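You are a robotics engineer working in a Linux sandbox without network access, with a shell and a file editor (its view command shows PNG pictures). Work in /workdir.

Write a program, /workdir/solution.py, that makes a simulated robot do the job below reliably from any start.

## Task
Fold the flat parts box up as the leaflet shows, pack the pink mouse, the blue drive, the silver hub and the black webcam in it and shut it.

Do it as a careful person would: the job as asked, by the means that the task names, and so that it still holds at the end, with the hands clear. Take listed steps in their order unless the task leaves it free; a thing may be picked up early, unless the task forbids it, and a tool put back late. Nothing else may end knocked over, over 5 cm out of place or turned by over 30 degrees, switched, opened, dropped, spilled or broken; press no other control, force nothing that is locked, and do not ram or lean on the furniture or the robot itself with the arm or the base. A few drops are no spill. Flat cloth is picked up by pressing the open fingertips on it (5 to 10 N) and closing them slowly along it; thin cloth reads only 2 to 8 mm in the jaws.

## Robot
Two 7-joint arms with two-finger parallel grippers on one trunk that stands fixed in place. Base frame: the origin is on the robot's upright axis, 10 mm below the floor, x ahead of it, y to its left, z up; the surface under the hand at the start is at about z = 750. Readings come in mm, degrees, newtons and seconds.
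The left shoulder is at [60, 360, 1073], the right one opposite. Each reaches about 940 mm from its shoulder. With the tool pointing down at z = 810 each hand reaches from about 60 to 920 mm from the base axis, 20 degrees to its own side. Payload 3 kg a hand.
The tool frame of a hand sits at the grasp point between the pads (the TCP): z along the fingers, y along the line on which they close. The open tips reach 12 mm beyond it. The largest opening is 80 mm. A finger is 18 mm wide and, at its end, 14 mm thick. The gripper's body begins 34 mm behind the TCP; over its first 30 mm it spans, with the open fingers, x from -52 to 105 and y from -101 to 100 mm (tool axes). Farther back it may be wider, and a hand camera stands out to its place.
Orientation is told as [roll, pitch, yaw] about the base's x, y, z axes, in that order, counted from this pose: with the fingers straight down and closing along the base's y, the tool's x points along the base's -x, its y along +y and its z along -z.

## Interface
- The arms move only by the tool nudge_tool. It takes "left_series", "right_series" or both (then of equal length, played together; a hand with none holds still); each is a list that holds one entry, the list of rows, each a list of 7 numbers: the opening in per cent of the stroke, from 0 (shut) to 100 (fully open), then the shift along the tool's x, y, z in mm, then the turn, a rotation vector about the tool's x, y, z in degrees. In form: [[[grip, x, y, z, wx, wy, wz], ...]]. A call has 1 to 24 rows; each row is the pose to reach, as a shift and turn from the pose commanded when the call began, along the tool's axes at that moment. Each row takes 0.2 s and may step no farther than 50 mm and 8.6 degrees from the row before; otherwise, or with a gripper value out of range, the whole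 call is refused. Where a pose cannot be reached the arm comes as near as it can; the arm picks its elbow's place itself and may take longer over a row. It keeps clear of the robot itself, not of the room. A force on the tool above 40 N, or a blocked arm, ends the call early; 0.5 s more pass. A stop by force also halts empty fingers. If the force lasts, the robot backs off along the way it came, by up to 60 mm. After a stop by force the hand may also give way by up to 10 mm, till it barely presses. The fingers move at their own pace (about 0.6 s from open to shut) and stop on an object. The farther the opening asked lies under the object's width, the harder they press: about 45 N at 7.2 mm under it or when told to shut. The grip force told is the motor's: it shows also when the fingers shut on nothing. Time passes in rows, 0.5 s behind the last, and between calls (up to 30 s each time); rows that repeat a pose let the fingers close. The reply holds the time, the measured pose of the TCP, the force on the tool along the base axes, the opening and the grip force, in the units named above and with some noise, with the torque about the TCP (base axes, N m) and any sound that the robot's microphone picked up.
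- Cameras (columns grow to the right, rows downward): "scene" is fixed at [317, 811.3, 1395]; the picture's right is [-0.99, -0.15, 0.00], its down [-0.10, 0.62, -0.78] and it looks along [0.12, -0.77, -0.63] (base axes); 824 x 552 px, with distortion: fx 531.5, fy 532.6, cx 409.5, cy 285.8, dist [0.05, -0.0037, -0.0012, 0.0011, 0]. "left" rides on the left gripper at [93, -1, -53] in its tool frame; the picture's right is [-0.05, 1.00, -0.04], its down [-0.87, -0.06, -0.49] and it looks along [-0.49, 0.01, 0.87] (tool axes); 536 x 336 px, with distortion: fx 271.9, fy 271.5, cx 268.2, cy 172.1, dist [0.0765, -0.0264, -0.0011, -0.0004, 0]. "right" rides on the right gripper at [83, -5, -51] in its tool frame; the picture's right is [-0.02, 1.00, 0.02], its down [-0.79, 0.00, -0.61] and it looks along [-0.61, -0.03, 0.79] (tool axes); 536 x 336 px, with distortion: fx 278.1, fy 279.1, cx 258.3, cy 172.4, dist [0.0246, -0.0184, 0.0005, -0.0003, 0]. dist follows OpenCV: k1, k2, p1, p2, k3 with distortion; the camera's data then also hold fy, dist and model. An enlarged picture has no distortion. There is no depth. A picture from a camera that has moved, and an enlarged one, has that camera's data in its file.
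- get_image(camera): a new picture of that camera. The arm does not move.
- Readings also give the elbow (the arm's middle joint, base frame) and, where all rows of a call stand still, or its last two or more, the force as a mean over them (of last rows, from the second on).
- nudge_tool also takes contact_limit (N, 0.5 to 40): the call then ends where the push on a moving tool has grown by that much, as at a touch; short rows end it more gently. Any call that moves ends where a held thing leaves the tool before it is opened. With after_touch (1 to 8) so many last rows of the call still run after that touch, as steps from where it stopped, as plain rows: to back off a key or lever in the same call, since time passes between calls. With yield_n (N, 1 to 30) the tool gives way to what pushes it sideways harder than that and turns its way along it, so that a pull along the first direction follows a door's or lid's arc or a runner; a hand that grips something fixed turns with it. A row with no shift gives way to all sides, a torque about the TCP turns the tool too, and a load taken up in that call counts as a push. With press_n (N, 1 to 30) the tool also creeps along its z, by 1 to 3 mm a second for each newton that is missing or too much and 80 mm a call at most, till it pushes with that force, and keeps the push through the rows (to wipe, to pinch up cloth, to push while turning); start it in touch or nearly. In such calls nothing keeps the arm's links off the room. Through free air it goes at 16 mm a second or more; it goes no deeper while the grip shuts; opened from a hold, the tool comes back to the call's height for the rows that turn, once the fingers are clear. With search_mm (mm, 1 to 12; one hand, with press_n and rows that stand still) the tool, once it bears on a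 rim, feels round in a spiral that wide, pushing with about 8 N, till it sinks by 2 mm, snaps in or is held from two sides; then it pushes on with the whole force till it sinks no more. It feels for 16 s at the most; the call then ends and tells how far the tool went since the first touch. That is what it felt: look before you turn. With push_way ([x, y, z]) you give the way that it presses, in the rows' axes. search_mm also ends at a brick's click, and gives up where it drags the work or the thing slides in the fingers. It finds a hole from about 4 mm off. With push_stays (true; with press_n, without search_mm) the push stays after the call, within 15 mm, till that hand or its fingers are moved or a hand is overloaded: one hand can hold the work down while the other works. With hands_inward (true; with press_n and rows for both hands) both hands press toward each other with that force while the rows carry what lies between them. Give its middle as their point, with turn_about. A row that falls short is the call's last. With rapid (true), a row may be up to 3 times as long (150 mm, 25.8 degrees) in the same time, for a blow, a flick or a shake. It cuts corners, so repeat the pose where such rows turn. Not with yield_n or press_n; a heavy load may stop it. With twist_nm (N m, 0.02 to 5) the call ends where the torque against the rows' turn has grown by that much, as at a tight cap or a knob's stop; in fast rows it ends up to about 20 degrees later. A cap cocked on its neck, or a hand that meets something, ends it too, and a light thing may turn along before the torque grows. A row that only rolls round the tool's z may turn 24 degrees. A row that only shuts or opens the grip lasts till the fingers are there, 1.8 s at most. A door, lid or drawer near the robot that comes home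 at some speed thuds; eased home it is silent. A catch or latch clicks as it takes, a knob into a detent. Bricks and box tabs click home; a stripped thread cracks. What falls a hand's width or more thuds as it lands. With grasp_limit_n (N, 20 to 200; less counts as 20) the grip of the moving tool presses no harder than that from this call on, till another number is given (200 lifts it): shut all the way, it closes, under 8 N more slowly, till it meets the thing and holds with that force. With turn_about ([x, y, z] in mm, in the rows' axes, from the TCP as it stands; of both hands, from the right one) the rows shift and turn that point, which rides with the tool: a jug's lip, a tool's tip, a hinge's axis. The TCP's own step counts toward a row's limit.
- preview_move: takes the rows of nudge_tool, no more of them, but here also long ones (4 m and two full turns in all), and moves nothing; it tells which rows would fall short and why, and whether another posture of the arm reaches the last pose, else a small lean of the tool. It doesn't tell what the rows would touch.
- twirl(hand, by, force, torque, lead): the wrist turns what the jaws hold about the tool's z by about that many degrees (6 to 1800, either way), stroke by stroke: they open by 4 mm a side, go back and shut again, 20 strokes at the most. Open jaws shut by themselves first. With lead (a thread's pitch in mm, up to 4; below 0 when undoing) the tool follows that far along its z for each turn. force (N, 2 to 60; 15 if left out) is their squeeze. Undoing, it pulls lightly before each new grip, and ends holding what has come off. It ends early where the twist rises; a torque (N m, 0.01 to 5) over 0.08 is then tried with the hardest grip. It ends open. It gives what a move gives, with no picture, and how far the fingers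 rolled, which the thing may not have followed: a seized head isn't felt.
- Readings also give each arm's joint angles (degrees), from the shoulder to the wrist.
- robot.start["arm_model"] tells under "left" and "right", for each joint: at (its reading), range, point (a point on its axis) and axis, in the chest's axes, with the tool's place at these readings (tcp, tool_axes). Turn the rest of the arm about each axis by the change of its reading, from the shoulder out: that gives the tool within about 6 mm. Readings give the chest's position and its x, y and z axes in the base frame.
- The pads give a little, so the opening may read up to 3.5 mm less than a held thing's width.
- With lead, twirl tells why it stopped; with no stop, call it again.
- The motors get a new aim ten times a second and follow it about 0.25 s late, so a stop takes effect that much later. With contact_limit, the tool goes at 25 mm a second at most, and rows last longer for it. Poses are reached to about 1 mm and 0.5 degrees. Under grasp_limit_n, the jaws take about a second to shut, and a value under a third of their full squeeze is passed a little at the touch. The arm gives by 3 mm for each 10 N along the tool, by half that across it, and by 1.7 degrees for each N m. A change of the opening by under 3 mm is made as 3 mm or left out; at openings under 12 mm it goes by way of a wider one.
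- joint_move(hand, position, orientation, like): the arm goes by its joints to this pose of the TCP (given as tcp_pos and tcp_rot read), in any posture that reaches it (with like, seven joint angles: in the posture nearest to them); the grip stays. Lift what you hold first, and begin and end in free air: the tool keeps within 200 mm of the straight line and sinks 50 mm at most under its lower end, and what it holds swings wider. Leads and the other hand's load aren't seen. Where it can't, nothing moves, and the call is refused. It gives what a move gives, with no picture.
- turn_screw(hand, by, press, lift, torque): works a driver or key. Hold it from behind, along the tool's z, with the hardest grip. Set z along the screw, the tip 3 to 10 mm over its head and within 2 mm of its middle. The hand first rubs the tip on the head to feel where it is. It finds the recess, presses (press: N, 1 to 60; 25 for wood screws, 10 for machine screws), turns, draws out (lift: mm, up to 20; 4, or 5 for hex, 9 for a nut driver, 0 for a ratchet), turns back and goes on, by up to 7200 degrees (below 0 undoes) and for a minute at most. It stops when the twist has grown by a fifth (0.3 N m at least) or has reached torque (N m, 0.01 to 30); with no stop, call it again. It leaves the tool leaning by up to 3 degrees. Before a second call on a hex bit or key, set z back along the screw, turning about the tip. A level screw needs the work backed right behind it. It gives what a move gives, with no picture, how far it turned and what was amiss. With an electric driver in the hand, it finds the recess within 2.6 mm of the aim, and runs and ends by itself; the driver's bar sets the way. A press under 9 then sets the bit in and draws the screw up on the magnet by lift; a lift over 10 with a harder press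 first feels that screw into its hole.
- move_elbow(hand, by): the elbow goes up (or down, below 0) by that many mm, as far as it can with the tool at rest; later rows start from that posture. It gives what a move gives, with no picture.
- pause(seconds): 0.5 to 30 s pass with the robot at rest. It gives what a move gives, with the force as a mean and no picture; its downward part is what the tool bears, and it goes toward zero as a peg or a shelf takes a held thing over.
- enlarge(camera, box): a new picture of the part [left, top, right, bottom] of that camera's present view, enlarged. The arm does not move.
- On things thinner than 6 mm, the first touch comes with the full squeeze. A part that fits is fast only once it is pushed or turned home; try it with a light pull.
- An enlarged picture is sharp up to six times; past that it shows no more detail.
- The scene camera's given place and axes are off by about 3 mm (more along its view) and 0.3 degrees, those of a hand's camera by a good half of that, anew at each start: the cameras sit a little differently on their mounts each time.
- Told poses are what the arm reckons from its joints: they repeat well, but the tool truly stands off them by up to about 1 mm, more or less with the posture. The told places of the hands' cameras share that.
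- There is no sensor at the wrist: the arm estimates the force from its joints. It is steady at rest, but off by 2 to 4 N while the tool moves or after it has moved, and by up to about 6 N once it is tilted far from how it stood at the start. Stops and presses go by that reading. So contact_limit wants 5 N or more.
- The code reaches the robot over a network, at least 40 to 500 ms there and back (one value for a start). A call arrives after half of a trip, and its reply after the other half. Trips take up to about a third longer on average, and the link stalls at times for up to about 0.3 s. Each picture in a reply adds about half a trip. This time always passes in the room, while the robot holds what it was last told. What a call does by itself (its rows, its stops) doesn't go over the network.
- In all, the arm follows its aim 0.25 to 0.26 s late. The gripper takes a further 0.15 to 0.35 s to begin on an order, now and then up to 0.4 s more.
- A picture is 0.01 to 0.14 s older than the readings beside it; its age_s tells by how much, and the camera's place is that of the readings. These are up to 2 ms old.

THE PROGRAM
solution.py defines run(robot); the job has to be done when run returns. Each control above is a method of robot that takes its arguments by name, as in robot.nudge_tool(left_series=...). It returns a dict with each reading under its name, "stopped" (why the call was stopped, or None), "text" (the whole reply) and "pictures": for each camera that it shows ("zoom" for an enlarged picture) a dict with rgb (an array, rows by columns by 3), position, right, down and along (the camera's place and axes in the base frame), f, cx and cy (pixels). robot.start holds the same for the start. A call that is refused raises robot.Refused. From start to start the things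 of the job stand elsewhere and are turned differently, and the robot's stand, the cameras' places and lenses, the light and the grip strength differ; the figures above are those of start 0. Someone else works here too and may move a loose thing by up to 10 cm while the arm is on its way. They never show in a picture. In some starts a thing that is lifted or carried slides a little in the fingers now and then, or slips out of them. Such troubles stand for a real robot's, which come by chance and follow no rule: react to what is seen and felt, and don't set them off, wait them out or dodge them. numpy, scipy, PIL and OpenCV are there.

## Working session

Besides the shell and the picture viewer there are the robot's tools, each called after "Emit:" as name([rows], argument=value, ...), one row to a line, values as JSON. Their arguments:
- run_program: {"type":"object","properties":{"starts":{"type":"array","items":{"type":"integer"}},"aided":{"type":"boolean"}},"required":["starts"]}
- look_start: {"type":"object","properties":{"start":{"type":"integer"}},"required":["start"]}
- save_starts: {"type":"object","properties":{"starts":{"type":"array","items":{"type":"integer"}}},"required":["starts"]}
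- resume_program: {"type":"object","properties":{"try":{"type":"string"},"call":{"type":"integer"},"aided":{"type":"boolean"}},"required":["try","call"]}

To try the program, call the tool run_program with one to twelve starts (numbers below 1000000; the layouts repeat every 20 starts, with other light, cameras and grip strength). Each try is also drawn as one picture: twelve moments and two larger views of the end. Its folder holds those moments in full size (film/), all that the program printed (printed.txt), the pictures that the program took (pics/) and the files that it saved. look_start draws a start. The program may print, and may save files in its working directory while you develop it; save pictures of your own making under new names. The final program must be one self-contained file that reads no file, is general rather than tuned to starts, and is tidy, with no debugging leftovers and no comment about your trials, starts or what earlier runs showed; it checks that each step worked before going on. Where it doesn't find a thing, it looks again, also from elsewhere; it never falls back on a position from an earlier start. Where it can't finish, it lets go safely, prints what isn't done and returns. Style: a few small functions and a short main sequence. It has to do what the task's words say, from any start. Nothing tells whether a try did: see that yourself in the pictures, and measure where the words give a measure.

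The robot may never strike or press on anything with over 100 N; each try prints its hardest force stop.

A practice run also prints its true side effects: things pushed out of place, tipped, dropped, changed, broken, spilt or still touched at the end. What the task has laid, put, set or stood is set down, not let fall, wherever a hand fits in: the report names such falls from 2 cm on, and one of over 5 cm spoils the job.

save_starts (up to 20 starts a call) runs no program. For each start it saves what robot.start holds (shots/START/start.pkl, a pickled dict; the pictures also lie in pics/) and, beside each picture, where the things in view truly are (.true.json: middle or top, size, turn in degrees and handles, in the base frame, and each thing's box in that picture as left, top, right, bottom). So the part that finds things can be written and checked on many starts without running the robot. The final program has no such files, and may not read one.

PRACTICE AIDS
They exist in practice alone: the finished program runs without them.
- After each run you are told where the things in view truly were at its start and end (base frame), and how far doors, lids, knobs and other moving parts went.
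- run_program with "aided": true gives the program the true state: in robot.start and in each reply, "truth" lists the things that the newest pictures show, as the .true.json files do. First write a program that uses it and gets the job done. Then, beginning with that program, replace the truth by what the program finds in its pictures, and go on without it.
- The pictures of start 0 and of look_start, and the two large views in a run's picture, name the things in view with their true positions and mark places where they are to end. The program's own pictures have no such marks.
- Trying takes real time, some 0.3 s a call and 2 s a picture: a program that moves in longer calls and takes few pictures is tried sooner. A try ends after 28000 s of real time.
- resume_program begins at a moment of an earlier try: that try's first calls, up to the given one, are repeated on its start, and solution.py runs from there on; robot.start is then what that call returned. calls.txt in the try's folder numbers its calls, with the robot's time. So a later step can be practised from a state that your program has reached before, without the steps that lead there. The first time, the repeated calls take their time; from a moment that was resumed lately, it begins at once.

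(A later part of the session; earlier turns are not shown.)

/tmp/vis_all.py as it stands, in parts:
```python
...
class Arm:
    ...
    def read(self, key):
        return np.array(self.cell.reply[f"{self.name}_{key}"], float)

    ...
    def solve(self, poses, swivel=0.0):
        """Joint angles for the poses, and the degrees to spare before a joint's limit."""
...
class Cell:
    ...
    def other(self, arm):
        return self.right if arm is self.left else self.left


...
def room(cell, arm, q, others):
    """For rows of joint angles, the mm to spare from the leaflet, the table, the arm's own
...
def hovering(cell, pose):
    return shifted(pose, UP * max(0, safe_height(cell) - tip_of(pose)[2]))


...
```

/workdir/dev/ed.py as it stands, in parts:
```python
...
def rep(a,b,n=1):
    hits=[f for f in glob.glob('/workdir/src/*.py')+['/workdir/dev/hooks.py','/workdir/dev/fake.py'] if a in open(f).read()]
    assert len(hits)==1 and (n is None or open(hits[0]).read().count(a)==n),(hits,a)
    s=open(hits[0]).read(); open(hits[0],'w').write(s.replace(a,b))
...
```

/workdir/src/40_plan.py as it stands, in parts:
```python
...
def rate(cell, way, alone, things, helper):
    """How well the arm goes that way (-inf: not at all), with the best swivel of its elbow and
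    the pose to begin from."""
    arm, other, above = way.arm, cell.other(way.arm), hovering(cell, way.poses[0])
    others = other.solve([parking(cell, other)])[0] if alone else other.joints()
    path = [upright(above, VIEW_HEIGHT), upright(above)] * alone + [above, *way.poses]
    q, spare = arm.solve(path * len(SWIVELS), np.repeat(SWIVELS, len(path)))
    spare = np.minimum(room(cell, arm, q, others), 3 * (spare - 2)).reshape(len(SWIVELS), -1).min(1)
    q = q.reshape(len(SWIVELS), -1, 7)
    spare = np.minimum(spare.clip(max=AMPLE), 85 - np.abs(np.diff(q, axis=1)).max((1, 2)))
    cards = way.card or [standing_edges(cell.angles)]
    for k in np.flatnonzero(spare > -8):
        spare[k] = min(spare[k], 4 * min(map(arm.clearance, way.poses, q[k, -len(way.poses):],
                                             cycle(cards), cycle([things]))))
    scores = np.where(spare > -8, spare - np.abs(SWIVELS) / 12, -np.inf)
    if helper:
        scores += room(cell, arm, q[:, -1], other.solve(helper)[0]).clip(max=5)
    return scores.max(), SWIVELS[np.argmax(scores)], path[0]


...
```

```bash
cd /workdir && cat src/70_pack.py src/80_shut.py src/90_job.py src/50_look.py
```

```text
# ---------------------------------------------------------------- packing

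GRIP_HEIGHT, CARRY_HEIGHT = 4.0, 62.0


def way_to_pack(cell, name, arm, grip, slack, swing):
    """Take the thing with that grip, the fingers that much wider than it, and carry it low to its
    place in the box, turning it by about that angle."""
    place, thing = THINGS[name].place, cell.things[name]
    start, yaw = cell.box.to_local(thing.origin), thing.yaw - cell.box.yaw
    swing += half_turns_off(place.yaw - yaw - swing)
    stages = [Frame((*(start + t * (place.origin - start))[:2], CARRY_HEIGHT), yaw + t * swing)
              for t in np.linspace(0, 1, 7)]
    first = Frame(start, yaw).place(grip)._replace(gap=min(THINGS[name].size[1] + slack, OPEN))
    return Way(arm, [first, *[stage.place(grip) for stage in stages]], how=(grip, slack, swing))


def approach_thing(cell, name):
    """Take a hand over the thing, and aim anew at what its camera shows from there."""
    for _ in range(4):
        expected = cell.things[name]
        least = half_turns_off(THINGS[name].place.yaw + cell.box.yaw - expected.yaw)
        ways = [way_to_pack(cell, name, arm, tips(vec(off, 0, GRIP_HEIGHT), tool(camera), 0), slack, swing)
                for off, slack, swing, arm, camera in product(
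                    (0, 14, -14), (22, 13), (least, least - np.copysign(180, least)), cell.arms[::-1], (0, 180))]
        way = reach(cell, ways, touching=name)
        if track(cell, name, views_over(cell, way)) and expected.distance(cell.things[name], 40) < 12:
            return way_to_pack(cell, name, way.arm, *way.how)
    raise Trouble(f"the {name} is not where it seemed")


def drag_clear(cell, name):
    """Slide the thing under the fingertips away from what stands too near it."""
    def over(cameras):
        top = cell.box.to_local(cell.things[name].origin) + UP * (WALL + 15)
        return [Way(arm, [tips(top, tool(camera), 0)]) for arm, camera in product(cell.arms, cameras)]

    def room_along(shift):
        return sum(cdist((own + t * shift)[:, :2], near[:, :2]).min(1).clip(max=35).sum() for t in (0.5, 1))

    way = reach(cell, over((180, -90, 90)))
    if not track(cell, name, views_over(cell, way)):
        return
    own = cell.box.to_local(cell.things[name].to_base(square_grid(0.5, 0.25) * THINGS[name].size)).reshape(-1, 3)
    near = np.vstack([standing_edges(cell.angles), cell.box.to_local(thing_points(cell, but=name))])
    descend(cell, way.arm, over([azimuth(way.poses[0].R[:, 0])])[0].poses[0], contact_limit=10)
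    way.arm.lower(GRIP_HEIGHT, step=2)
    way.arm.drag(max((26 * heading(angle) for angle in range(0, 360, 15)), key=room_along))


def grip_thing(arm, name):
    arm.grip(0, grasp_limit_n=25)
    if not 0.65 < arm.measured().gap / THINGS[name].size[1] < 1.2:
        raise Trouble(f"the {name} is not in the fingers")


def set_down(arm):
    """Lower what the hand holds till it stands, and open a little."""
    arm.lower(GRIP_HEIGHT + 2, step=4)
    arm.grip(arm.measured().gap + 6)


def misplacement(cell, name):
    """How far the thing is from its place in the box."""
    return norm((cell.box.to_local(cell.things[name].origin) - THINGS[name].place.origin)[:2])


def look_into_box(cell):
    """Find the box and what is in it."""
    nearest_first = sorted(cell.arms, key=lambda arm: norm(arm.aim.p))
    ways = [Way(arm, [tips(UP * safe_height(cell) + 40 * heading(camera), tool(camera), OPEN)])
            for arm, camera in product(nearest_first, (-90, 180, 0))]
    inside = [name for name, thing in cell.things.items() if norm(cell.box.to_local(thing.origin)) < 120]
    views = views_over(cell, reach(cell, ways))
    look(cell, views)
    for name in inside:
        track(cell, name, views)


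def taken_along(thing, start, end):
    """Where a thing is on the table after the hand that holds it went from one pose to the other."""
    R = end.R @ start.R.T
    x, y, _ = end.p + R @ (thing.origin - start.p)
    return Frame((x, y, thing.origin[2]), thing.yaw + azimuth(R[:, 0]))


def carry_in(cell, name):
    try:
        arm, (grip, *carried), *_ = approach_thing(cell, name)
        descend(cell, arm, grip, contact_limit=10)
    except Trouble:
        drag_clear(cell, name)
        raise
    grip_thing(arm, name)
    try:
        arm.move(*carried, settle=1, loaded=True)
    finally:
        cell.things[name] = taken_along(cell.things[name], cell.box.place(grip), arm.commanded)
        grip_thing(arm, name)
        set_down(arm)


def pack(cell, name):
    try:
        carry_in(cell, name)
    finally:
        withdraw(cell)
        look_into_box(cell)
    if misplacement(cell, name) > 14:
        raise Trouble(f"the {name} is not in its place")


# ---------------------------------------------------------------- shutting

def behind_lid(wall, lid, y=215):
    """The pose of the left hand that pushes the lid at these crease angles."""
    R = tool(90, 20, 90)
    return tips(folded("lid", {"back wall": wall, "lid": lid}, (0, y, -9)) + 8 * R[:, 2], R, 70)


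def before_box(y, z, lean=22):
    return tips(vec(0, y, z), tool(-90, lean, -90), OPEN)


def before_flap(lid, flap):
    """The pose of the right hand whose fingertips hold the flap at these crease angles."""
    _, y, z = folded("flap", {"back wall": 90, "lid": lid, "flap": flap}, (0, 306, 0))
    return before_box(y - 8.3, z - 3.4)


def swing_lid_over(cell):
    """The right hand holds the box down while the left one pushes the lid half shut."""
    left, right = cell.arms
    hold_down(cell, approach(cell, [Way(right, [before_box(-71, 52, 30)])], "back wall", "lid", "flap"), 18)
    rest = cell.angles["back wall"], cell.angles["lid"]
    stages = [(*rest, 268), (50, 3, 268), (70, 6, 270), (89, 12, 270), (90, 30, 270), (90, 40, 249),
              (90, 48, 232), (90, 56, 215)]
    poses = [behind_lid(*stage) for stage in stages if sum(stage[:2]) >= sum(rest)]
    poses.insert(0, shifted(poses[0], 40 * Y))
    reach(cell, [Way(left, poses, [standing_edges({})])], alone=False)
    descend(cell, left, poses[0])
    cell.angles.update({"back wall": sprung(90), "lid": sprung(40)})
    left.move(*poses[:-2], step=12)
    right.back_off(10 * UP, -40 * Y)
    left.move(*poses[-2:], step=8)


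def tuck_flap(cell):
    """The right hand guides the flap in behind the front wall while the left one shuts the lid."""
    left, right = cell.arms
    right.move(before_box(-115, 150))
    right.move(*[before_flap(56, flap) for flap in range(0, 106, 15)], step=8)
    for lid in (60, 64, 68, 72, 76, 82):
        right.move(before_flap(min(lid, 74), 110), step=5)
        left.move(behind_lid(90, lid), step=5)
    right.back_off(-40 * Y)
    left.move(behind_lid(90, 88), step=4)
    left.press(-UP, 15, settle=9)
    rise(cell, left, VIEW_HEIGHT)
    cell.angles = dict.fromkeys(PANELS, 90.0)


def shut(cell):
    swing_lid_over(cell)
    tuck_flap(cell)
    confirm(cell, cell.left, "lid", 84)
    for arm in cell.arms:
        stand_by(cell, arm)


# ---------------------------------------------------------------- the job

STEPS = [
    (survey,), (raise_left_side,), (place_box, "tray"), (raise_right_side,),
    (flatten_side, "right side"), (flatten_side, "left side"),
    *[(fold_ear, f"{side} {end} ear") for end in ("front", "back") for side in ("left", "right")],
    (raise_front_wall,), (roll_front_wall,), (press_front_wall,),
    (place_box, "lid"), (raise_back_wall,), *[(bend_panel, name) for name in BENDS],
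    (fold_wing, "right wing"), (fold_wing, "left wing"), (raise_back_wall,),
    *[(pack, name) for name in THINGS],
    (shut,),
]


def run(robot):
    cell = Cell(robot)
    for done, step in enumerate(STEPS):
        try:
            attempt(cell, *step)
        except Trouble:
            print("Not done:", "; ".join(described(*left) for left in STEPS[done:]))
            return
    print("The box is folded, packed and shut.")
# ---------------------------------------------------------------- looking

LOOKOUTS = [(350, -200), (350, 200), (560, -150), (560, 200), (400, -20), (420, -380)]
LOOKOUT_HEIGHT = 330
LEAFLET_DRAWINGS = [  # its brown drawings, as (along the foot, up the slope)
    [(156, 45), (104, 89), (44, 60), (98, 17)], [(-75, 80), (-128, 80), (-128, 17), (-75, 17)],
    [(-106, 135), (-147, 170), (-198, 147), (-157, 114)]]


def lookouts(cell):
    """Pictures of the table from one place after another."""
    for x, y in LOOKOUTS:
        arm = cell.left if y > 0 else cell.right
        reach(cell, [Way(arm, [overhead(cell, arm, x, y, LOOKOUT_HEIGHT)])])
        yield View(arm)


def find_outlines(name, views, outlines, guess, swing):
    """Look for the outlines in more and more of the views."""
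    seen = [next(views)]
    for view in views:
        seen.append(view)
        frame, share = locate(seen, outlines, guess, 260, swing)
        if share > 0.5:
            return frame
    raise Trouble(f"the {name} is nowhere to be seen")


def find_box(cell, views):
    guess = Frame((540, 150, cell.box.origin[2]))
    cell.box = find_outlines("box", views, faces(cell.angles), guess, 90)


def find_leaflet(cell, views):
    cos, sin, _ = heading(LEAFLET_SLOPE)
    drawings = [vec(*[(up * cos, y, up * sin) for y, up in corners]) for corners in LEAFLET_DRAWINGS]
    cell.leaflet = find_outlines("leaflet", views, drawings, Frame((780, 100, cell.box.origin[2])), 40)


def find_thing(cell, name, views):
    for view in views:
        score, frame = spot(view, name, vec(580, 0, cell.box.origin[2]), 420)
        if score > LIKE_ENOUGH and leaflet_distance(cell, frame.origin + UP * 20) > 0:
            cell.things[name] = frame
            return
    raise Trouble(f"the {name} is nowhere to be seen")


def track(cell, name, views):
    """Find the thing again in the views; failing that, from elsewhere. Tells whether they show it."""
    last = cell.things[name]
    for view in views:
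        score, frame = spot(view, name, last.origin, 120)
        if score > LIKE_ENOUGH:
            cell.things[name] = Frame(frame.origin, last.yaw + half_turns_off(frame.yaw - last.yaw))
            return True
    find_thing(cell, name, lookouts(cell))
    return False


def find_table_edge(cell, views):
    """The line on the robot's side of the box that has table on one side and not on the other."""
    def tints(view, points):
        return np.dstack([view.sample(np.where(view.seen, part, np.nan), points, np.nan)
                          for part in view.tint]) / (0.25, 0.06, 0.06)

    def scores(yaw):
        lines = middles[:, None] + np.outer(np.arange(-450, 450, 8), heading(yaw + 90))
        for view in views:
            inner, outer = (np.mean([tints(view, lines + side * by * heading(yaw)) for by in (4, 8)], 0)
                            for side in (1, -1))
            telling = (norm(inner) < 1.3) & (outer[..., 1:].sum(2) < 4)
            yield np.where(telling, np.clip(norm(inner - outer) - 0.4, 0, 0.6), 0).sum(1)

    middles = cell.box.origin - np.outer(np.arange(80, cell.box.origin[0] - 230, 4), X)
    yaws = np.arange(-24, 25)
    k, n = np.unravel_index(np.argmax([sum(scores(yaw)) for yaw in yaws]), (len(yaws), len(middles)))
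    cell.table = Frame(middles[n], yaws[k])


def feel_table(cell):
    """Find the table's height by touching the blank."""
    arm, (near,), *_ = reach(cell, [Way(cell.left, [tips(UP * 24, tool(camera), 40)])
                                    for camera in (90, 180)])
    arm.move(near, step=20)
    arm.lower(-14, step=1.7)
    arm.press(-UP, 9, settle=15)
    if arm.force()[2] < 5:
        raise Trouble("the table is not to be felt")
    cell.box = cell.box.moved(0, 0, 0, tip_of(arm.measured())[2] - CARD)


def views_of_blank(cell):
    for arm, middle, cameras in ((cell.left, (0, 60, 230), (0, 90, 180, -90)),
                                 (cell.right, (0, -20, 230), (180, -90, 0))):
        for camera in cameras:
            with suppress(Trouble):
                reach(cell, [Way(arm, [tips(middle + back * heading(camera), tool(camera), OPEN)])
                             for back in (80, 0)])
                yield View(arm)


def survey(cell):
    """Find the blank, the leaflet and the things."""
    for arm in cell.arms:
        rise(cell, arm, LOOKOUT_HEIGHT)
    views = iter(tee(lookouts(cell), 5 + len(THINGS)))
    find_box(cell, next(views))
    find_leaflet(cell, next(views))
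    feel_table(cell)
    find_box(cell, next(views))
    find_leaflet(cell, next(views))
    around = [*islice(next(views), 2), *views_of_blank(cell)]
    calibrate(cell, around)
    find_table_edge(cell, around)
    for name in THINGS:
        find_thing(cell, name, next(views))


def views_over(cell, way):
    """Pictures from high over the way's first pose, where the hand is, and from nearer to it."""
    high = View(way.arm)
    way.arm.move(upright(hovering(cell, way.poses[0])), settle=1)
    return [View(way.arm), high]


def look(cell, views, *loose):
    """Find the box again in the views, with its crease angles; failing that, from elsewhere.
    Tells whether it is about where it was expected."""
    expected = cell.box
    frame, angles, share = match_box(views, expected, cell.angles, loose)
    if share < 0.55:
        find_box(cell, lookouts(cell))
        return False
    cell.box, cell.angles = frame, angles
    return expected.distance(frame, 150) < 20


def approach(cell, ways, *loose, helper=()):
    """Like reach, with a look at the box from over the first pose."""
    for _ in range(4):
        way = reach(cell, ways, helper=helper)
        if look(cell, views_over(cell, way), *loose):
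            return way
    raise Trouble("the box is not where it seemed")


def confirm(cell, arm, name, least):
    """See that the panel stays folded by at least that angle."""
    panel = PANELS[name]
    middle = folded(name, cell.angles).mean(0) * (1, 1, 0) + UP * safe_height(cell)
    ways = [Way(hand, [tips(middle, tool(panel.outward + by), OPEN)])
            for hand, by in product((arm, cell.other(arm)), (90, -90))]
    approach(cell, ways, name)
    if cell.angles[name] < least:
        raise Trouble(f"the {name} springs back")
```

```bash
cd /workdir && cat dev/one.py dev/hooks.py dev/ed.py dev/rs dev/mk.sh; cat dev/dry.py
```

```text
exec(open('/workdir/dev/fake.py').read())
TRAY=[(464,223,-5),(531,152,-3),(556,107,-5),(533,151,-2),(641,221,-12),(532,205,-3),(534,211,-5),(482,165,2),(510,148,-2),(447,268,9),(514,221,1),(533,210,-2),(444,312,13),(533,202,-2),(465,147,4),(556,213,-2),(513,202,-2),(531,149,-3),(456,322,13),(516,253,-1)]
LID=[(484,216,-17),(538,165,-13),(549,127,-13),(540,151,-14),(621,141,-12),(539,152,-15),(541,151,-13),(462,252,-6),(510,168,-8),(434,281,-7),(534,148,-13),(513,137,-8),(404,365,-3),(513,149,-8),(438,300,-4),(549,153,-4),(506,149,-4),(538,149,-15),(456,255,-5),(503,153,-5)]
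def nm(st): return short(st[0].__name__.replace('_',' '))+''.join(':'+short(x) for x in st[1:2])
def fake_at(n,k):
    F=Fake(n); c=F.cell
    for st in ALL[1:k]:
        c.angles.update({'front wall':26} if st[0] is raise_front_wall else AFTER.get(nm(st),{}))
        if st[0] is place_box: x,y,a=(TRAY if st[1]=='tray' else LID)[n]; c.box=Frame((x,y,c.box.origin[2]),a)
        if st[0] is pack: c.things.pop(st[1],None)
    for a in c.arms: p=parking(c,a); F.put(a,c.box.place(p),a.solve([p])[0][0]); a.sync()
    return F
if len(sys.argv)>2:
    V=int(sys.argv[3]) if len(sys.argv)>3 else 0
    def one(n):
        out=[]
        for k in eval(sys.argv[2]):
            F=fake_at(n,k); out+=dry(F,[ALL[k]],V)+['w'+','.join([l.split()[1] for l in DEV['log'] if ' way' in l][:2])+':%.0f'%F.worst[0]]
        return n,out
    import multiprocessing as mp
    _print(' | '.join(' '.join([str(n),*o]) for n,o in mp.get_context('fork').Pool(1 if V else 2).imap(one,eval(sys.argv[1]))))


# ======== DEV HOOKS
import time, pickle, sys, base64, traceback
np.set_printoptions(precision=1, suppress=True, linewidth=200)
POSES = [[423.97, 130.31, 751.02, -8.95], [618.24, 71.6, 736.02, 11.14], [616.38, 100.02, 738.02, 20.69], [506.12, 78.28, 739.98, 25.6], [687.78, 200.65, 740.02, -8.08], [512.08, 244.99, 739.02, -12.55], [587.06, 217.77, 747.02, -11.31], [434.83, 171.62, 732.98, 5.88], [522.71, 68.17, 739.98, -1.97], [434.19, 261.43, 732.98, 20.97], [521.03, 247.81, 749.02, 30.6], [572.91, 190.04, 733.02, 10.08], [390.74, 218.93, 739.98, 2.77], [525.82, 209.43, 735.98, -0.24], [458.38, 160.1, 744.98, -7.91], [582.83, 199.81, 747.98, 55.73], [560.26, 221.81, 745.98, 35.67], [518.16, 16.38, 740.02, -22.67], [488.86, 289.36, 748.98, 3.17], [488.97, 233.15, 746.02, -5.04]]
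MODEL = {'left': {'at': [11.08, 16.79, 4.71, 109.25, -1.67, 54.0, 16.64], 'range': [[-164.0, 164.0], [-99.0, 99.0], [-164.0, 164.0], [6.0, 174.0], [-164.0, 164.0], [-33.0, 179.0], [-209.0, 119.0]], 'point': [[60.0, 360.0, 0.0], [60.0, 360.0, 0.0], [149.6, 342.4, 302.5], [225.5, 320.7, 278.8], [570.5, 220.5, 119.9], [570.5, 220.5, 119.9], [654.8, 195.3, 12.9]], 'axis': [[0.0, 0.0, -1.0], [0.1922, 0.9813, 0.0], [-0.2836, 0.0555, -0.9573], [0.2688, 0.9629, -0.0237], [-0.7755, 0.231, 0.5875], [0.2854, 0.9584, -0.0001], [-0.0002, 0.0002, 1.0]], 'slides': [False, False, False, False, False, False, False], 'tcp': [654.9, 195.3, -87.1], 'tool_axes': [[-1.0, -0.001, -0.0002], [-0.001, 1.0, -0.0002], [0.0002, -0.0002, -1.0]]}, 'right': {'at': [4.9, -21.08, 5.04, 151.6, 2.4, 49.42, 8.04], 'range': [[-164.0, 164.0], [-99.0, 99.0], [-164.0, 164.0], [6.0, 174.0], [-164.0, 164.0], [-33.0, 179.0], [-209.0, 119.0]], 'point': [[60.0, -360.0, 0.0], [60.0, -360.0, 0.0], [-53.2, -369.7, 294.9], [22.5, -355.9, 324.4], [363.9, -304.2, 137.3], [363.9, -304.2, 137.3], [451.1, -291.8, 30.3]], 'axis': [[0.0, 0.0, 1.0], [-0.0854, 0.9963, 0.0], [-0.3583, -0.0307, 0.9331], [-0.1668, 0.9855, -0.0316], [0.7521, 0.1064, -0.6504], [-0.1399, 0.9902, 0.0002], [0.0, 0.0002, -1.0]], 'slides': [False, False, False, False, False, False, False], 'tcp': [451.1, -291.8, -69.7], 'tool_axes': [[-1.0, -0.0001, 0.0], [-0.0001, 1.0, 0.0002], [0.0, 0.0002, -1.0]]}}
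DEV = {'T': {}, 'fresh': set(), 'n': 0, 'log': [], 'data': [], 'shown': {}, 'stops': [], 'states': {}, 'cheat': False, 'peak': {}, 'errs': []}
def short(n): return ''.join(w[0] for w in n.split())
def dlog(*a): DEV['log'].append(' '.join(map(str, a)))
class Spy:
    def __init__(s, robot):
        s.r = robot; s.Refused = robot.Refused; s.start = dict(robot.start); s.note(robot.start)
        if 'arm_model' not in s.start or len(s.start['pictures']) < 3:
            s.start = s.pause(seconds=0.5); s.start['arm_model'] = MODEL
            s.start['pictures'] = {c: s.get_image(camera=c)['pictures'][c] for c in ('left', 'right', 'scene')}
    def note(s, r):
        if r.get('truth'): DEV['fresh'] = set()
        for t in r.get('truth') or []:
            n = t['name'].replace('flat parts box ', '').replace('lid wing', 'wing').replace('lid flap', 'flap'); DEV['T'][n] = t; DEV['fresh'].add(n)
            if 'now' in t: DEV['peak'][n] = max(DEV['peak'].get(n, 0), t['now'])
        return r
    def __getattr__(s, k):
        def call(**kw):
            DEV['n'] += 1
            r = DEV['last'] = s.note(getattr(s.r, k)(**kw))
            cell = DEV.get('cell')
            if cell and k in ('nudge_tool', 'joint_move'):
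                f = sys._getframe(1)
                while f.f_code.co_name in ('move', 'press', 'grip', 'back_off', 'lower', 'anchored', 'jump', 'travel', 'swing_to'): f = f.f_back
                arm = cell.left if 'left_series' in kw or kw.get('hand') == 'left' else cell.right
                cell.reply = r; m = arm.measured()
                dlog('#%d' % DEV['n'], f.f_code.co_name[:9], arm.name[0], '%.0f,%.0f,%.0f' % tuple(tip_of(m)), 'ln%.0f' % np.degrees(np.arccos(min(1, -m.R[2, 2]))), 'F%.0f,%.0f,%.0f' % tuple(arm.force()), 'g%.1f:%.0fN' % (m.gap, arm.read('grip_force')), state())
                for l in r['text'].split('\n'):
                    if l.startswith(('sound', 'stopped')) or 'out of reach' in l:
                        l = l.replace('the force on the tool passed its limit at ', '').split('(the readings')[0].split('; the comm')[0][:110]; dlog('   !!', l)
                        if f.f_code.co_name not in ('set_down', 'feel_table', 'bend_over') or 'limit' in r['text'] and 'passed its' in r['text']: DEV['stops'].append('#%d %s %s' % (DEV['n'], f.f_code.co_name[:9], l.split('): ')[-1][:40]))
            return r
        return call
def state(all=False):
    T = DEV['T']; b = T.get('flat parts box')
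    if not b: return ''
    B = DEV['cell'].box; d = B.to_local(b['centre']); a = (b['yaw'] - B.yaw + 180) % 360 - 180; out = []
    if norm(d[:2]) > 1.5 or abs(a) > 0.7: out.append(f"box{d[0]:+.0f},{d[1]:+.0f},{a:+.1f}")
    if b['tilt']: out.append(f"TILT{b['tilt']}")
    for n, t in sorted(T.items()):
        if 'now' in t and (all and abs(t['now']) > 2 or abs(t['now'] - DEV['shown'].get(n, 0)) > 1.5): out.append(f"{short(n)}={t['now']:.0f}"); DEV['shown'][n] = t['now']
    return ' '.join(out)
def true_box():
    b = DEV['T']['flat parts box']; return Frame((*b['centre'][:2], DEV['cell'].box.origin[2]), b['yaw'])
def true_angles(): return {n: t['now'] for n, t in DEV['T'].items() if 'now' in t}
_view_init = View.__init__
def view_init(self, arm):
    _view_init(self, arm); c = arm.cell; pic = dict(DEV['last']['pictures'][arm.name]); pic['rgb'] = cv2.imencode('.png', pic['rgb'])[1]
    f = sys._getframe(1); tag = f.f_code.co_name, DEV.get('step'), f.f_locals.get('loose') or f.f_locals.get('name')
    DEV['data'].append(dict(n=DEV['n'], tag=tag, arm=arm.name, pic=pic, reply={k: v for k, v in c.reply.items() if k not in ('pictures', 'truth', 'text')}, state=dump(c), T=dict(DEV['T']), fresh=set(DEV['fresh'])))
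View.__init__ = view_init
_look = look
def look(cell, views, *loose):
    for d in DEV['data'][-2:]: d['tag'] = 'look', DEV['step'], loose
    out = _look(cell, views, *loose)
    if DEV['T']:
        at = views[0].arm.aim.p * (1, 1, 0); t = true_box(); e = norm(t.to_base(at) - cell.box.to_base(at)); A = {n: a for n, a in true_angles().items() if n in DEV['fresh'] and n not in ('wall top', 'inner wall')}
        bad = [n for n in A if abs(cell.angles[n] - A[n]) > (5 if n in loose else 9)]
        DEV['errs'].append('%.0f' % e + ('' if out else '!') + ''.join('%s%+.0f' % (short(n), cell.angles[n] - A[n]) for n in bad) + (':%.0f' % A.get(loose[0], -1) if 0 else ''))
        if DEV['cheat']: cell.angles.update({n: A[n] for n in bad})
    elif loose or not out: DEV['errs'].append(' '.join('%s%.0f' % (short(n), cell.angles[n]) for n in loose) + ('' if out else '!'))
    dlog('#%d' % DEV['n'], 'LOOK', out, {short(n): round(float(cell.angles[n])) for n in loose}, state()); return out
_track = track
def track(cell, name, views):
    last = cell.things[name]; out = _track(cell, name, views); t = DEV['T'].get(name); f = cell.things[name]
    e = short(name) + ('' if out else '!') + ('>%.0f' % last.distance(f, 0) if last.distance(f, 0) > 6 else '')
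    if t and name in DEV['fresh']: e += '(%.0f,%.0f,%.0f)' % (*f.to_local(t['centre'])[:2], half_turns_off(t['yaw'] - f.yaw))
    DEV['errs'].append(e); return out
_print = print
def print(*a, **k):
    if sys._getframe(1).f_code.co_name == 'attempt': dlog('RETRY', *a); DEV['stops'].append('R' if 'stopped' in a[0] else 'R(%s)' % a[0].split('failed: ', 1)[1][-32:])
    else: _print(*a, **k)
_reach = reach
def reach(cell, ways, alone=True, touching=None, helper=()):
    try:
        way = _reach(cell, ways, alone, touching, helper); dlog('   way', [w is way for w in ways].index(True), 'of', len(ways)); return way
    except Trouble as e:
        if 'room' in str(e): why(cell, ways[:6], alone, touching)
        raise
def why(cell, ways, alone=True, touching=None):
    things = cell.box.to_local(thing_points(cell, but=touching)); none = np.zeros((0, 3))
    for way in ways:
        arm, poses = way[:2]; o = cell.other(arm); others = o.solve([parking(cell, o)])[0]
        h = hovering(cell, poses[0]); path = [upright(h, VIEW_HEIGHT) if alone else h, h] + poses; out = []; cards = way.card or [standing_edges(cell.angles)]
        for sw in SWIVELS[:3]:
            q, sp = arm.solve(path, sw); k = np.argmin(sp); low, high = arm.model['range'].T
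            r0, r1 = room(cell, arm, q, others), room(cell, arm, q, others if alone else o.joints())
            c = np.array(list(map(arm.clearance, poses, q[2:], cycle(cards), cycle([none])))); t = min(map(arm.clearance, poses, q[2:], cycle([none]), cycle([things])))
            out.append('j%d@%d:%.0f rm@%d:%.0f ot@%d:%.0f cd@%d:%.0f' % (1 + np.argmin(np.minimum(q[k] - np.maximum(low, (-180, -180, -180, 35, -180, -180, -360)), high - q[k])), k, sp[k], r0.argmin(), r0.min(), r1.argmin(), r1.min(), c.argmin() + 2, min(c.min(), 99)))
        dlog('  why', arm.name[0], ' | '.join(out), 'dq%.0f th%.0f' % (np.abs(np.diff(q, axis=0)).max(), min(t, 99)))
def dump(c):
    fr = lambda f: f and (f.origin.tolist(), float(f.yaw))
    return dict(table=fr(c.table), box=fr(c.box), leaflet=fr(c.leaflet), angles={k: float(v) for k, v in c.angles.items()}, things={k: fr(f) for k, f in c.things.items()}, arms=[(a.mount.tolist(), None if a.white is None else a.white.tolist(), float(a.commanded.gap)) for a in c.arms])
def restore(c, s):
    c.box, c.leaflet, c.angles, c.things = Frame(*s['box']), s['leaflet'] and Frame(*s['leaflet']), dict(s['angles']), {k: Frame(*f) for k, f in s['things'].items()}
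    c.table = s.get('table') and Frame(*s['table'])
    for a, (m, w, g) in zip(c.arms, s['arms']): a.mount, a.white, a.commanded = np.array(m), w and np.array(w), a.commanded._replace(gap=g)
def begin(robot, s=None):
    if s: DEV['n'] = s['n']; DEV['T'].update(s.get('T', {}))
    cell = Cell(Spy(robot)); DEV['cell'] = cell
    if s: restore(cell, s)
    return cell
def snap(cell, at=(0, -40, 30), half=190):
    c = cell.robot.start['pictures']['scene']; d = cell.box.to_base(at) - c['position']; z = d @ c['along']
    u, v, h = c['cx'] + c['f'] * (d @ c['right']) / z, c['cy'] + c['f'] * (d @ c['down']) / z, c['f'] * half / z
    H, W = c['rgb'].shape[:2]
    cell.robot.enlarge(camera='scene', box=[int(max(0, u - h)), int(max(0, v - .7 * h)), int(min(W - 1, u + h)), int(min(H - 1, v + .7 * h))])
def report(loud, *a):
    with open('summary.txt', 'a') as f: _print(*a, file=f)
    if loud: _print(' '.join(map(str, a)).replace('the force on the tool changed by as much', 'touch').replace('the held thing left the tool', 'slip')[:420])
def do(cell, step, *a):
    name = DEV['step'] = step.__name__[:12] + ''.join(' ' + short(x) for x in a[:1]); dlog('=====', name); n0 = DEV['n']; before = true_angles()
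    DEV['states'][n0] = dict(dump(cell), n=n0, T={k: {'now': v} for k, v in before.items()})
    try: attempt(cell, step, *a, tries=4); res = ''
    except BaseException as e:
        res = 'FAIL ' + (str(e)[:70] if isinstance(e, Trouble) else traceback.format_exc()[-500:]); dlog(res); raise
    finally:
        A = true_angles()
        report(bool(DEV['stops'] or res or name == 'shut'), f'@{n0}', name, *[f"{short(n)}={v:.0f}" for n, v in sorted(A.items()) if abs(v - before.get(n, 0)) > 3], 'e' + ','.join(DEV['errs']) if DEV['errs'] else '', *DEV['stops'], res); DEV['stops'] = []; DEV['errs'] = []
def finish(cell):
    DEV['states'][DEV['n']] = dict(dump(cell), n=DEV['n'], T={k: {'now': v} for k, v in true_angles().items()})
    open('log.txt', 'w').write('\n'.join(DEV['log']) + '\n'); pickle.dump((DEV['data'], DEV['states']), open('data.pkl', 'wb'))
def steps(robot, todo, s=None):
    cell = begin(robot, s)
    try:
        for step in todo: do(cell, *step)
    except Exception: pass
    print('@%d end' % DEV['n']); finish(cell); return cell
ALL = STEPS
import glob,sys
def rep(a,b,n=1):
    hits=[f for f in glob.glob('/workdir/src/*.py')+['/workdir/dev/hooks.py','/workdir/dev/fake.py'] if a in open(f).read()]
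    assert len(hits)==1 and (n is None or open(hits[0]).read().count(a)==n),(hits,a)
    s=open(hits[0]).read(); open(hits[0],'w').write(s.replace(a,b))
def redef(name,text):
    """Replace a top-level def/class."""
    import re
    for f in glob.glob('/workdir/src/*.py'):
        s=open(f).read(); m=re.search(r'^(def|class) %s\b.*?(?=\n\n\n|\n*\Z)'%name,s,re.S|re.M)
        if m:
            s=s[:m.start()]+text.strip('\n')+s[m.end():] if text.strip() else s[:m.start()]+s[m.end():].lstrip('\n')
            open(f,'w').write(s); return
    raise KeyError(name)
#!/bin/bash
# rs run start call 'todo expr'
/workdir/dev/mk.sh <<F
S = $(/workdir/dev/st $1 $2 $3)
def run(robot): steps(robot, $4, S)
F
#!/bin/bash
cat /workdir/src/*.py /workdir/dev/hooks.py - > /workdir/solution.py
exec(open('/workdir/dev/fake.py').read())
V=int(sys.argv[2]) if len(sys.argv)>2 else 0
def one(n):
    F=Fake(n); c=F.cell; out=[]
    for st in ALL[1:]:
        out+=dry(F,[st],V)
        if st[0] in (raise_front_wall, raise_back_wall): out.append('w'+''.join([l.split()[1] for l in DEV['log'] if ' way' in l][:1]))
        if st[0] is place_box: out.append('(%.0f %.0f %.0f)'%(*c.box.origin[:2],c.box.yaw))
    return n,out
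import multiprocessing as mp
for n,o in mp.get_context('fork').Pool(1 if V else 2).imap(one,eval(sys.argv[1])): print(n,*o,flush=True)
```

```bash
cd /workdir && cat dev/fake.py; cat src/45_sight.py src/46_things.py
```

```text
exec(open('/workdir/dev/vis.py').read())
LAY=pickle.load(open('/workdir/dev/layouts.pkl','rb'))
class Fake:
    class Refused(Exception): pass
    def __init__(s,n,rows=True):
        s.start=start_of(n); s.r={k:v for k,v in s.start.items() if k not in('pictures','truth')}; s.cell=c=Cell(s); restore(c,LAY[n]); s.rows=rows; s.worst=(99,'')
        DEV['cell']=c; c.reply=s.r
        for a in c.arms: p=parking(c,a); s.put(a,c.box.place(p),a.solve([p])[0][0]); a.sync()
    def put(s,a,pose,q,text=''):
        n=a.name; s.r.update({n+'_tcp_pos':pose.p,n+'_tcp_rot':Rotation.from_matrix(pose.R@TOOL_DOWN).as_euler('xyz',degrees=True),n+'_finger_gap':max(pose.gap,8),n+'_joint angles':q,n+'_grip_force':10,n+'_contact_force':(-6*(n=='right'),0,10),'stopped':None,'text':text}); return s.r
    def joint_move(s,hand,position,orientation,like):
        a=getattr(s.cell,hand); return s.put(a,Pose(vec(*position),Rotation.from_euler('xyz',orientation,degrees=True).as_matrix()@TOOL_DOWN,a.commanded.gap),vec(*like))
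    def nudge_tool(s,left_series=None,right_series=None,**kw):
        a=s.cell.left if left_series else s.cell.right; rows=vec(*(left_series or right_series)[0]); p0,R0,_=s.cell.box.place(a.measured()); q=a.joints()[None]; low,high=a.model['range'].T; Q=[]; bad=''
        for r in rows[::-1][::2][::-1]:
            p,R=p0+R0@r[1:4],R0@turn(r[4:],1)
            for _ in range(6):
                pts,ax,at,now=a.links(q); e=np.hstack([(p-at)/300,np.cross(now,R[None],axis=1).sum(2)/2])[0]
                if norm(e)<.004: break
                J=np.dstack([np.cross(ax,at-pts)/300,ax])[:,0].T*((q[0]>low)&(q[0]<high)|(_==0)); q=np.clip(q+np.degrees(J.T@np.linalg.solve(J@J.T+1e-3*np.eye(6),e)),low,high)
            if norm(e)>.02: bad='out of reach'
            Q.append(q[0])
        m=room(s.cell,a,vec(*Q),s.cell.other(a).joints()).min()
        if m<s.worst[0]:
            f=sys._getframe(1)
            while f.f_code.co_name in ('move','press','grip','back_off','anchored'): f=f.f_back
            s.worst=(m,f.f_code.co_name)
        return s.put(a,Pose(p,R,r[0]*.8),q[0],bad)
def look(cell,views,*loose): return True
def View(arm): return None
def track(*a): return True
def grip_thing(*a): pass
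def attempt(cell,step,*a,tries=1): return step(cell,*a)
def dry(F,todo,verbose=False):
    c=F.cell; out=[]
    for step,*a in todo:
        F.worst=(99,''); DEV['log']=[]; name=short(step.__name__.replace('_',' '))+''.join(':'+short(x) for x in a[:1])
        try: step(c,*a)
        except Trouble as e:
            tb=[f.name for f in traceback.extract_tb(e.__traceback__)]; out.append(f"{name}/{[t for t in tb if t not in('reach','approach','travel','check','move','stand_by')][-1][:7]}!{str(e).split()[-1]}")
            if verbose: print(out[-1],*[l for l in DEV['log'] if 'why' in l][:verbose],sep='\n',flush=True)
            for arm in c.arms: p=parking(c,arm); F.put(arm,c.box.place(p),arm.solve([p])[0][0]); arm.sync()
            c.angles.update(AFTER.get(name,{}))
        else:
            if F.worst[0]<-8: out.append(f"{name}/{F.worst[1][:7]}{F.worst[0]:.0f}")
    return out
AFTER={'rrs':{'right side':22},'rls':{'left side':47},'fs:rs':{'right side':90,'right front ear':-35,'right back ear':-35},'fs:ls':{'left side':90,'left front ear':-35,'left back ear':-35},**{'fe:'+short(n):{n:90} for n in PANELS if 'ear' in n},'rfw':{'front wall':90,'wall top':90,'inner wall':90,'right side':90},'rbw':{'back wall':29},'bp:rw':{'right wing':46},'bp:lw':{'left wing':46},'fw:rw':{'right wing':90},'fw:lw':{'left wing':90},'bp:f':{'flap':60,'back wall':10}}
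# ---------------------------------------------------------------- pictures

CARD_BROWN = 0.22
MOUNT_SPREAD = vec(1, 1, 2, 0.12, 0.12, 0.12, 0.5)


class View:
    """A picture of a hand's camera, without distortion, and where it was taken from."""

    def __init__(self, arm):
        picture = arm.robot.get_image(camera=arm.name)["pictures"][arm.name]
        self.arm = arm
        self.K = vec((picture["f"], 0, picture["cx"]),
                     (0, picture.get("fy", picture["f"]), picture["cy"]), (0, 0, 1))
        self.told = Frame(picture["position"],
                          R=vec(picture["right"], picture["down"], picture["along"]).T)
        self.mount(arm.mount)
        rgb, dist = np.float32(picture["rgb"]), np.float32(picture.get("dist", np.zeros(5)))
        self.colour = np.log(cv2.undistort(cv2.GaussianBlur(rgb, (0, 0), 1), self.K, dist) + 6)
        self.seen = np.uint8(cv2.undistort(np.ones(rgb.shape[:2]), self.K, dist) > 0.99)
        self.mask_robot()
        if arm.white is None:
            arm.white = self.table_colour()

    def mask_robot(self):
        hand, other = self.arm.cell.box.place(self.arm.measured()), self.arm.cell.other(self.arm)
        for sign in (-1, 1):
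            finger = [(x, sign * (hand.gap / 2 + y), z) for x in (-14, 14)
                      for y, z in ((-4, 16), (18, 16), (31, -30), (-4, -30))]
            pixels = np.int32(self.project(hand.p + finger @ hand.R.T))
            cv2.fillConvexPoly(self.seen, cv2.convexHull(pixels), 0)
        centres, radii = other.balls(other.joints())
        centres = self.camera.to_local(centres[0])
        grazing = np.sqrt(np.maximum(norm(centres) ** 2 - (radii + 6) ** 2, 1))
        self.seen[(self.rays @ centres.T > grazing).any(2)] = 0

    def table_colour(self):
        table = (650, 0, self.arm.cell.box.origin[2]) + square_grid(220, 5) * (1, 2, 1)
        colours = np.dstack([self.sample(part * self.seen, table) for part in cv2.split(self.colour)])
        return np.median(colours[(np.ptp(colours, axis=2) < 0.25) & (colours[..., 1] > 4)], 0)

    def mount(self, error):
        """Correct the camera's told place by a shift and a turn along its own axes."""
        self.camera = Frame(self.told.to_base(error[:3]), R=self.told.R @ turn(error[3:6], 1))

    def project(self, points):
        rays = self.camera.to_local(points) @ self.K.T
        return rays[..., :2] / np.maximum(rays[..., 2:], 1)

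    def sample(self, layer, points, outside=0):
        rows_columns = np.moveaxis(self.project(points), -1, 0)[::-1]
        return ndimage.map_coordinates(layer, rows_columns, float, order=1, cval=outside)

    @cached_property
    def rays(self):
        """The direction of each pixel in the camera's axes."""
        rays = np.dstack([*np.indices(self.seen.shape)[::-1], np.ones(self.seen.shape)])
        rays = rays @ np.linalg.inv(self.K).T
        return rays / norm(rays)[..., None]

    @cached_property
    def tint(self):
        """Brightness, red over green and green over blue, as logarithms against the table."""
        red, green, blue = np.moveaxis(self.colour - self.arm.white, -1, 0)
        return green, red - green, green - blue

    @cached_property
    def card(self):
        """1 where the picture shows card, -1 where it shows something else, 0 where nothing."""
        _, reddish, yellowish = self.tint
        brown = reddish + yellowish - 2 * np.maximum(reddish - yellowish - 0.1, 0)
        return np.where(cv2.medianBlur(np.float32(brown), 5) > CARD_BROWN, 1, -1) * self.seen

    @cached_property
    def off_card(self):
        """The signed distance in pixels from the edge of the card."""
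        outside, inside = (ndimage.distance_transform_edt(part) for part in (self.card < 1, self.card > -1))
        return cv2.GaussianBlur(outside - inside + self.card / 2, (0, 0), 1)


def covered(eye, outlines, points):
    """Which points lie, seen from the eye, within one of the convex outlines."""
    within = np.zeros(len(points), bool)
    for rays in (corners - eye for corners in outlines):
        walls = np.cross(rays, np.roll(rays, -1, 0))
        within |= ((points - eye) @ walls.T * (walls @ rays.mean(0)) > 0).all(1)
    return within


def silhouette(eye, outlines, spacing):
    """Points on the silhouette of the outlines, as mixtures of their corners, and the ways
    outward from them."""
    corners, mixtures, ways = np.vstack(outlines), [], []
    for own in np.split(np.eye(len(corners)), np.cumsum(list(map(len, outlines[:-1])))):
        for a, b in zip(own, np.roll(own, -1, 0)):
            edge, spoke = (b - a) @ corners, (a - own.mean(0)) @ corners
            way, count = spoke - edge * (spoke @ edge) / (edge @ edge), int(norm(edge) / spacing) + 1
            mixtures += [a + (b - a) * (k + 0.5) / count for k in range(count)]
            ways += [way / norm(way)] * count
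    points, ways = mixtures @ corners, np.array(ways)
    free = ~(covered(eye, outlines, points + 0.2 * ways) | covered(eye, outlines, points + 6 * ways))
    return np.array(mixtures)[free], ways[free]


def search(views, outlines, frame, reach, swing):
    """The place within that reach and swing where the outlines best match the card in view."""
    rims = [silhouette(frame.to_local(view.camera.origin), outlines, 25) for view in views]
    while reach > 4:
        steps, band = np.linspace(-reach, reach, 31 if reach > 40 else 9), np.clip(reach / 2, 4, 14)
        shifts = vec(*product(steps, steps, [0]))
        yaws = np.linspace(-swing, swing, max(7, int(swing / 6) * 2 + 1))
        scores = -np.add.outer(np.abs(yaws) * 3, norm(shifts)) / 1000
        for (k, yaw), (view, (mixtures, ways)) in product(enumerate(yaws), zip(views, rims)):
            points = mixtures @ np.vstack(outlines)
            inner, outer = (view.sample(view.card, frame.moved(0, 0, yaw).to_base(points + by * ways)
                                        + shifts[:, None]) for by in (-band, band))
            scores[k] += (np.maximum(inner, 0) * np.maximum(-outer, 0) + np.minimum(inner, 0) / 2).sum(1)
        k, n = np.unravel_index(scores.argmax(), scores.shape)
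        frame = frame.moved(*shifts[n, :2], yaws[k])
        reach, swing = 1.3 * (steps[1] - steps[0]), 1.3 * (yaws[1] - yaws[0])
    return frame


def misfit(view, outlines, frame):
    """A function that tells, for outlines and a frame near the given ones, by how many pixels
    the points of the silhouette miss the card's edge."""
    def points(shape, place):
        return mixtures @ place.to_base(np.vstack(shape))

    mixtures, _ = silhouette(frame.to_local(view.camera.origin), outlines, 5)
    well_seen = cv2.erode(view.seen, np.ones((13, 13)), borderValue=0)
    mixtures = mixtures[view.sample(well_seen, points(outlines, frame)) > 0.5]
    return lambda *near: view.sample(view.off_card, points(*near), 9) - view.arm.mount[6]


def locate(views, outlines, frame, reach, swing):
    """The frame nearby that fits best, and the share of the silhouette that then fits."""
    frame = search(views, outlines, frame, reach, swing)
    misses = [misfit(view, outlines, frame) for view in views]
    result = least_squares(
        lambda x: np.concatenate([x / (8, 8, 3), *[miss(outlines, frame.moved(*x)) for miss in misses]]),
        np.zeros(3), loss="cauchy")
    return frame.moved(*result.x), np.sum(np.abs(result.fun[3:]) < 2 + reach / 60) / max(len(result.fun), 60)


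def coverage(view, outlines, frame):
    """The pixels of card, less the other pixels, within the outlines."""
    within = np.zeros_like(view.seen)
    for corners in outlines:
        cv2.fillConvexPoly(within, np.int32(8 * view.project(frame.to_base(corners))), 1, shift=3)
    return view.card[within > 0].sum()


def gauge(views, frame, angles, name, candidates):
    """Of these angles for a crease, the one that the pictures speak for."""
    def merit(angle):
        outlines = faces({**angles, name: angle})
        return sum(coverage(view, outlines, frame) for view in views) - 3 * abs(angle - angles[name])

    return max([angles[name], *candidates], key=merit)


def refine(views, frame, angles, names):
    """The box's frame and those crease angles fitted finely, and the share that then fits."""
    def changed(x):
        return {**angles, **{name: angles[name] + by for name, by in zip(names, x[3:])}}

    def residuals(x):
        outlines = faces(changed(x))
        return np.concatenate([x / spread, *[miss(outlines, frame.moved(*x[:3])) for miss in misses]])

    misses, spread = [misfit(view, faces(angles), frame) for view in views], [8, 8, 3] + [3] * len(names)
    result = least_squares(residuals, np.zeros(len(spread)), loss="cauchy", ftol=1e-3, max_nfev=25)
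    return frame.moved(*result.x[:3]), changed(result.x), np.mean(np.abs(result.fun) < 2)


def match_box(views, frame, angles, loose):
    """Fit the box to the views from a place and crease angles that are about right, except for
    those of the loose panels."""
    def fit_from(place):
        guess = dict(angles)
        for name in loose:
            guess[name] = gauge(views, place, guess, name, range(-44 if "ear" in name else 0, 98, 4))
        for name in free:
            nearby = guess[name] + vec(-14, -8, -3, 3, 8, 14)
            guess[name] = min(gauge(views, place, guess, name, nearby), 98)
        return refine(views, *refine(views, place, guess, free)[:2], free)

    free = [name for name in (COVER if angles["inner wall"] else PANELS) if angles[name] or name in loose]
    return max(map(fit_from, (frame, search(views, faces(angles), frame, 40, 8))), key=lambda fit: fit[2])


def calibrate(cell, views):
    """Fit the flat blank's place and both cameras' mounts to pictures from several sides."""
    blank = faces({})
    misses = [misfit(view, blank, cell.box) for view in views]

    def residuals(x):
        cell.left.mount, cell.right.mount = mounts = x[3:].reshape(2, -1)
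        for view in views:
            view.mount(view.arm.mount)
        return np.concatenate([*mounts / MOUNT_SPREAD, *[miss(blank, cell.box.moved(*x[:3])) for miss in misses]])

    x = np.zeros(17)
    for loss in ("soft_l1", "cauchy"):
        x = least_squares(residuals, x, loss=loss, max_nfev=40).x
    if np.mean(np.abs(residuals(x)) < 2) < 0.7:
        raise Trouble("the blank's pictures do not agree")
    cell.box = cell.box.moved(*x[:3])


# ---------------------------------------------------------------- the loose things

# A kind of thing: its usual size, the level at which its looks are matched, how much a pixel is
# like it, its shape within a window (half sizes), and its place in the box.
Kind = namedtuple("Kind", "size level likeness shape window place")
THINGS = {
    "pink mouse": Kind(
        vec(92, 54, 31), 14, lambda view: 3 * (view.tint[1] - view.tint[2]) - 0.3,
        lambda x, y: np.hypot(x / 46, y / 27) < 1, (58, 39), Frame((-50, -20, CARD), 133)),
    "blue drive": Kind(
        vec(75, 45, 17), 9, lambda view: ndimage.binary_fill_holes(view.tint[1] + view.tint[2] < -0.26),
        lambda x, y: (x < 40) & (y < 24), (52, 35), Frame((-21, 48, CARD), 0)),
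    "silver hub": Kind(  # known by its row of four dark ports
        vec(88, 30, 18), 18, lambda view: 1.5 * ndimage.black_tophat(view.colour[..., 0], 15),
        lambda x, y: (x < 36) & (np.abs(x % 19 - 9.5) < 3.5) & (y < 7), (40, 12),
        Frame((56, 24, CARD), 117)),
    "black webcam": Kind(
        vec(72, 31, 26), 13, lambda view: -2 * (view.colour - view.arm.white).max(2) - 0.9,
        lambda x, y: (x < 39) & (y < 16), (54, 32), Frame((21, -25, CARD), 134)),
}
LIKE_ENOUGH = 0.75


def thing_points(cell, but=None):
    """Points on the tops of the loose things."""
    grid = square_grid(1, 0.25) * 0.54 + 1.08 * UP
    tops = [frame.to_base(grid * THINGS[name].size) for name, frame in cell.things.items() if name != but]
    return np.reshape(tops, (-1, 3))


def spot(view, name, around, reach):
    """How well the thing matches the picture within that reach of a point, and where it does."""
    kind, grid, patch = THINGS[name], around + square_grid(reach + 60, 2), square_grid(60, 2)
    likeness = view.sample(np.clip(kind.likeness(view), 0.0, 1.0) * (view.card < 0), grid + UP * kind.level)
    blobs, _ = ndimage.label(likeness > 0.3)
    too_long = [False] + [max(blobs[part].shape) > 75 for part in ndimage.find_objects(blobs)]
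    likeness[np.array(too_long)[blobs]] = 0
    ripple = np.indices(likeness.shape).sum(0) % 2 * 0.06  # keeps faint marks from matching
    picture, best = np.float32(ndimage.gaussian_filter(likeness, 1) + ripple), (0, None)
    for yaw in range(0, 180, 3):
        x, y, _ = np.moveaxis(np.abs(Frame((0, 0, 0), yaw).to_local(patch)), -1, 0)
        window = np.float32((x < kind.window[0]) & (y < kind.window[1]))
        pattern = ndimage.gaussian_filter(np.float32(kind.shape(x, y)), 1.2)
        scores = cv2.matchTemplate(picture, pattern, cv2.TM_CCOEFF_NORMED, mask=window)
        _, score, _, (column, row) = cv2.minMaxLoc(scores)
        if score > best[0]:
            best = score, Frame(grid[row + len(patch) // 2, column + len(patch) // 2], yaw)
    return best
```

```bash
cd /workdir && export OMP_NUM_THREADS=1 && python3 - <<'E'
exec(open('dev/ed.py').read())
rep("""        scores += room(cell, arm, q[:, -1], other.solve(helper)[0]).clip(max=5)""",
"""        theirs, _ = other.solve([hovering(cell, helper[0]), *helper])
        scores += room(cell, arm, q[:, -1], theirs).clip(max=5)""")
E
time python3 dev/one.py "range(20)" "[1]"
```

```text
0 w4,0:9 | 1 w14,0:6 | 2 w12,0:8 | 3 w12,0:7 | 4 rls/raise_l!room w6:67 | 5 w6,0:3 | 6 w14,0:8 | 7 w4,0:11 | 8 w12,0:11 | 9 w4,0:13 | 10 w12,0:13 | 11 w12,0:10 | 12 w4,0:-3 | 13 w6,0:9 | 14 w4,0:9 | 15 rls/rub_edg!off w4,0:-7 | 16 rls/rub_edg!off w12,0:-5 | 17 w14,0:11 | 18 w4,0:9 | 19 w4,0:5
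real	0m7.802s
user	0m13.607s
sys	0m0.441s
```

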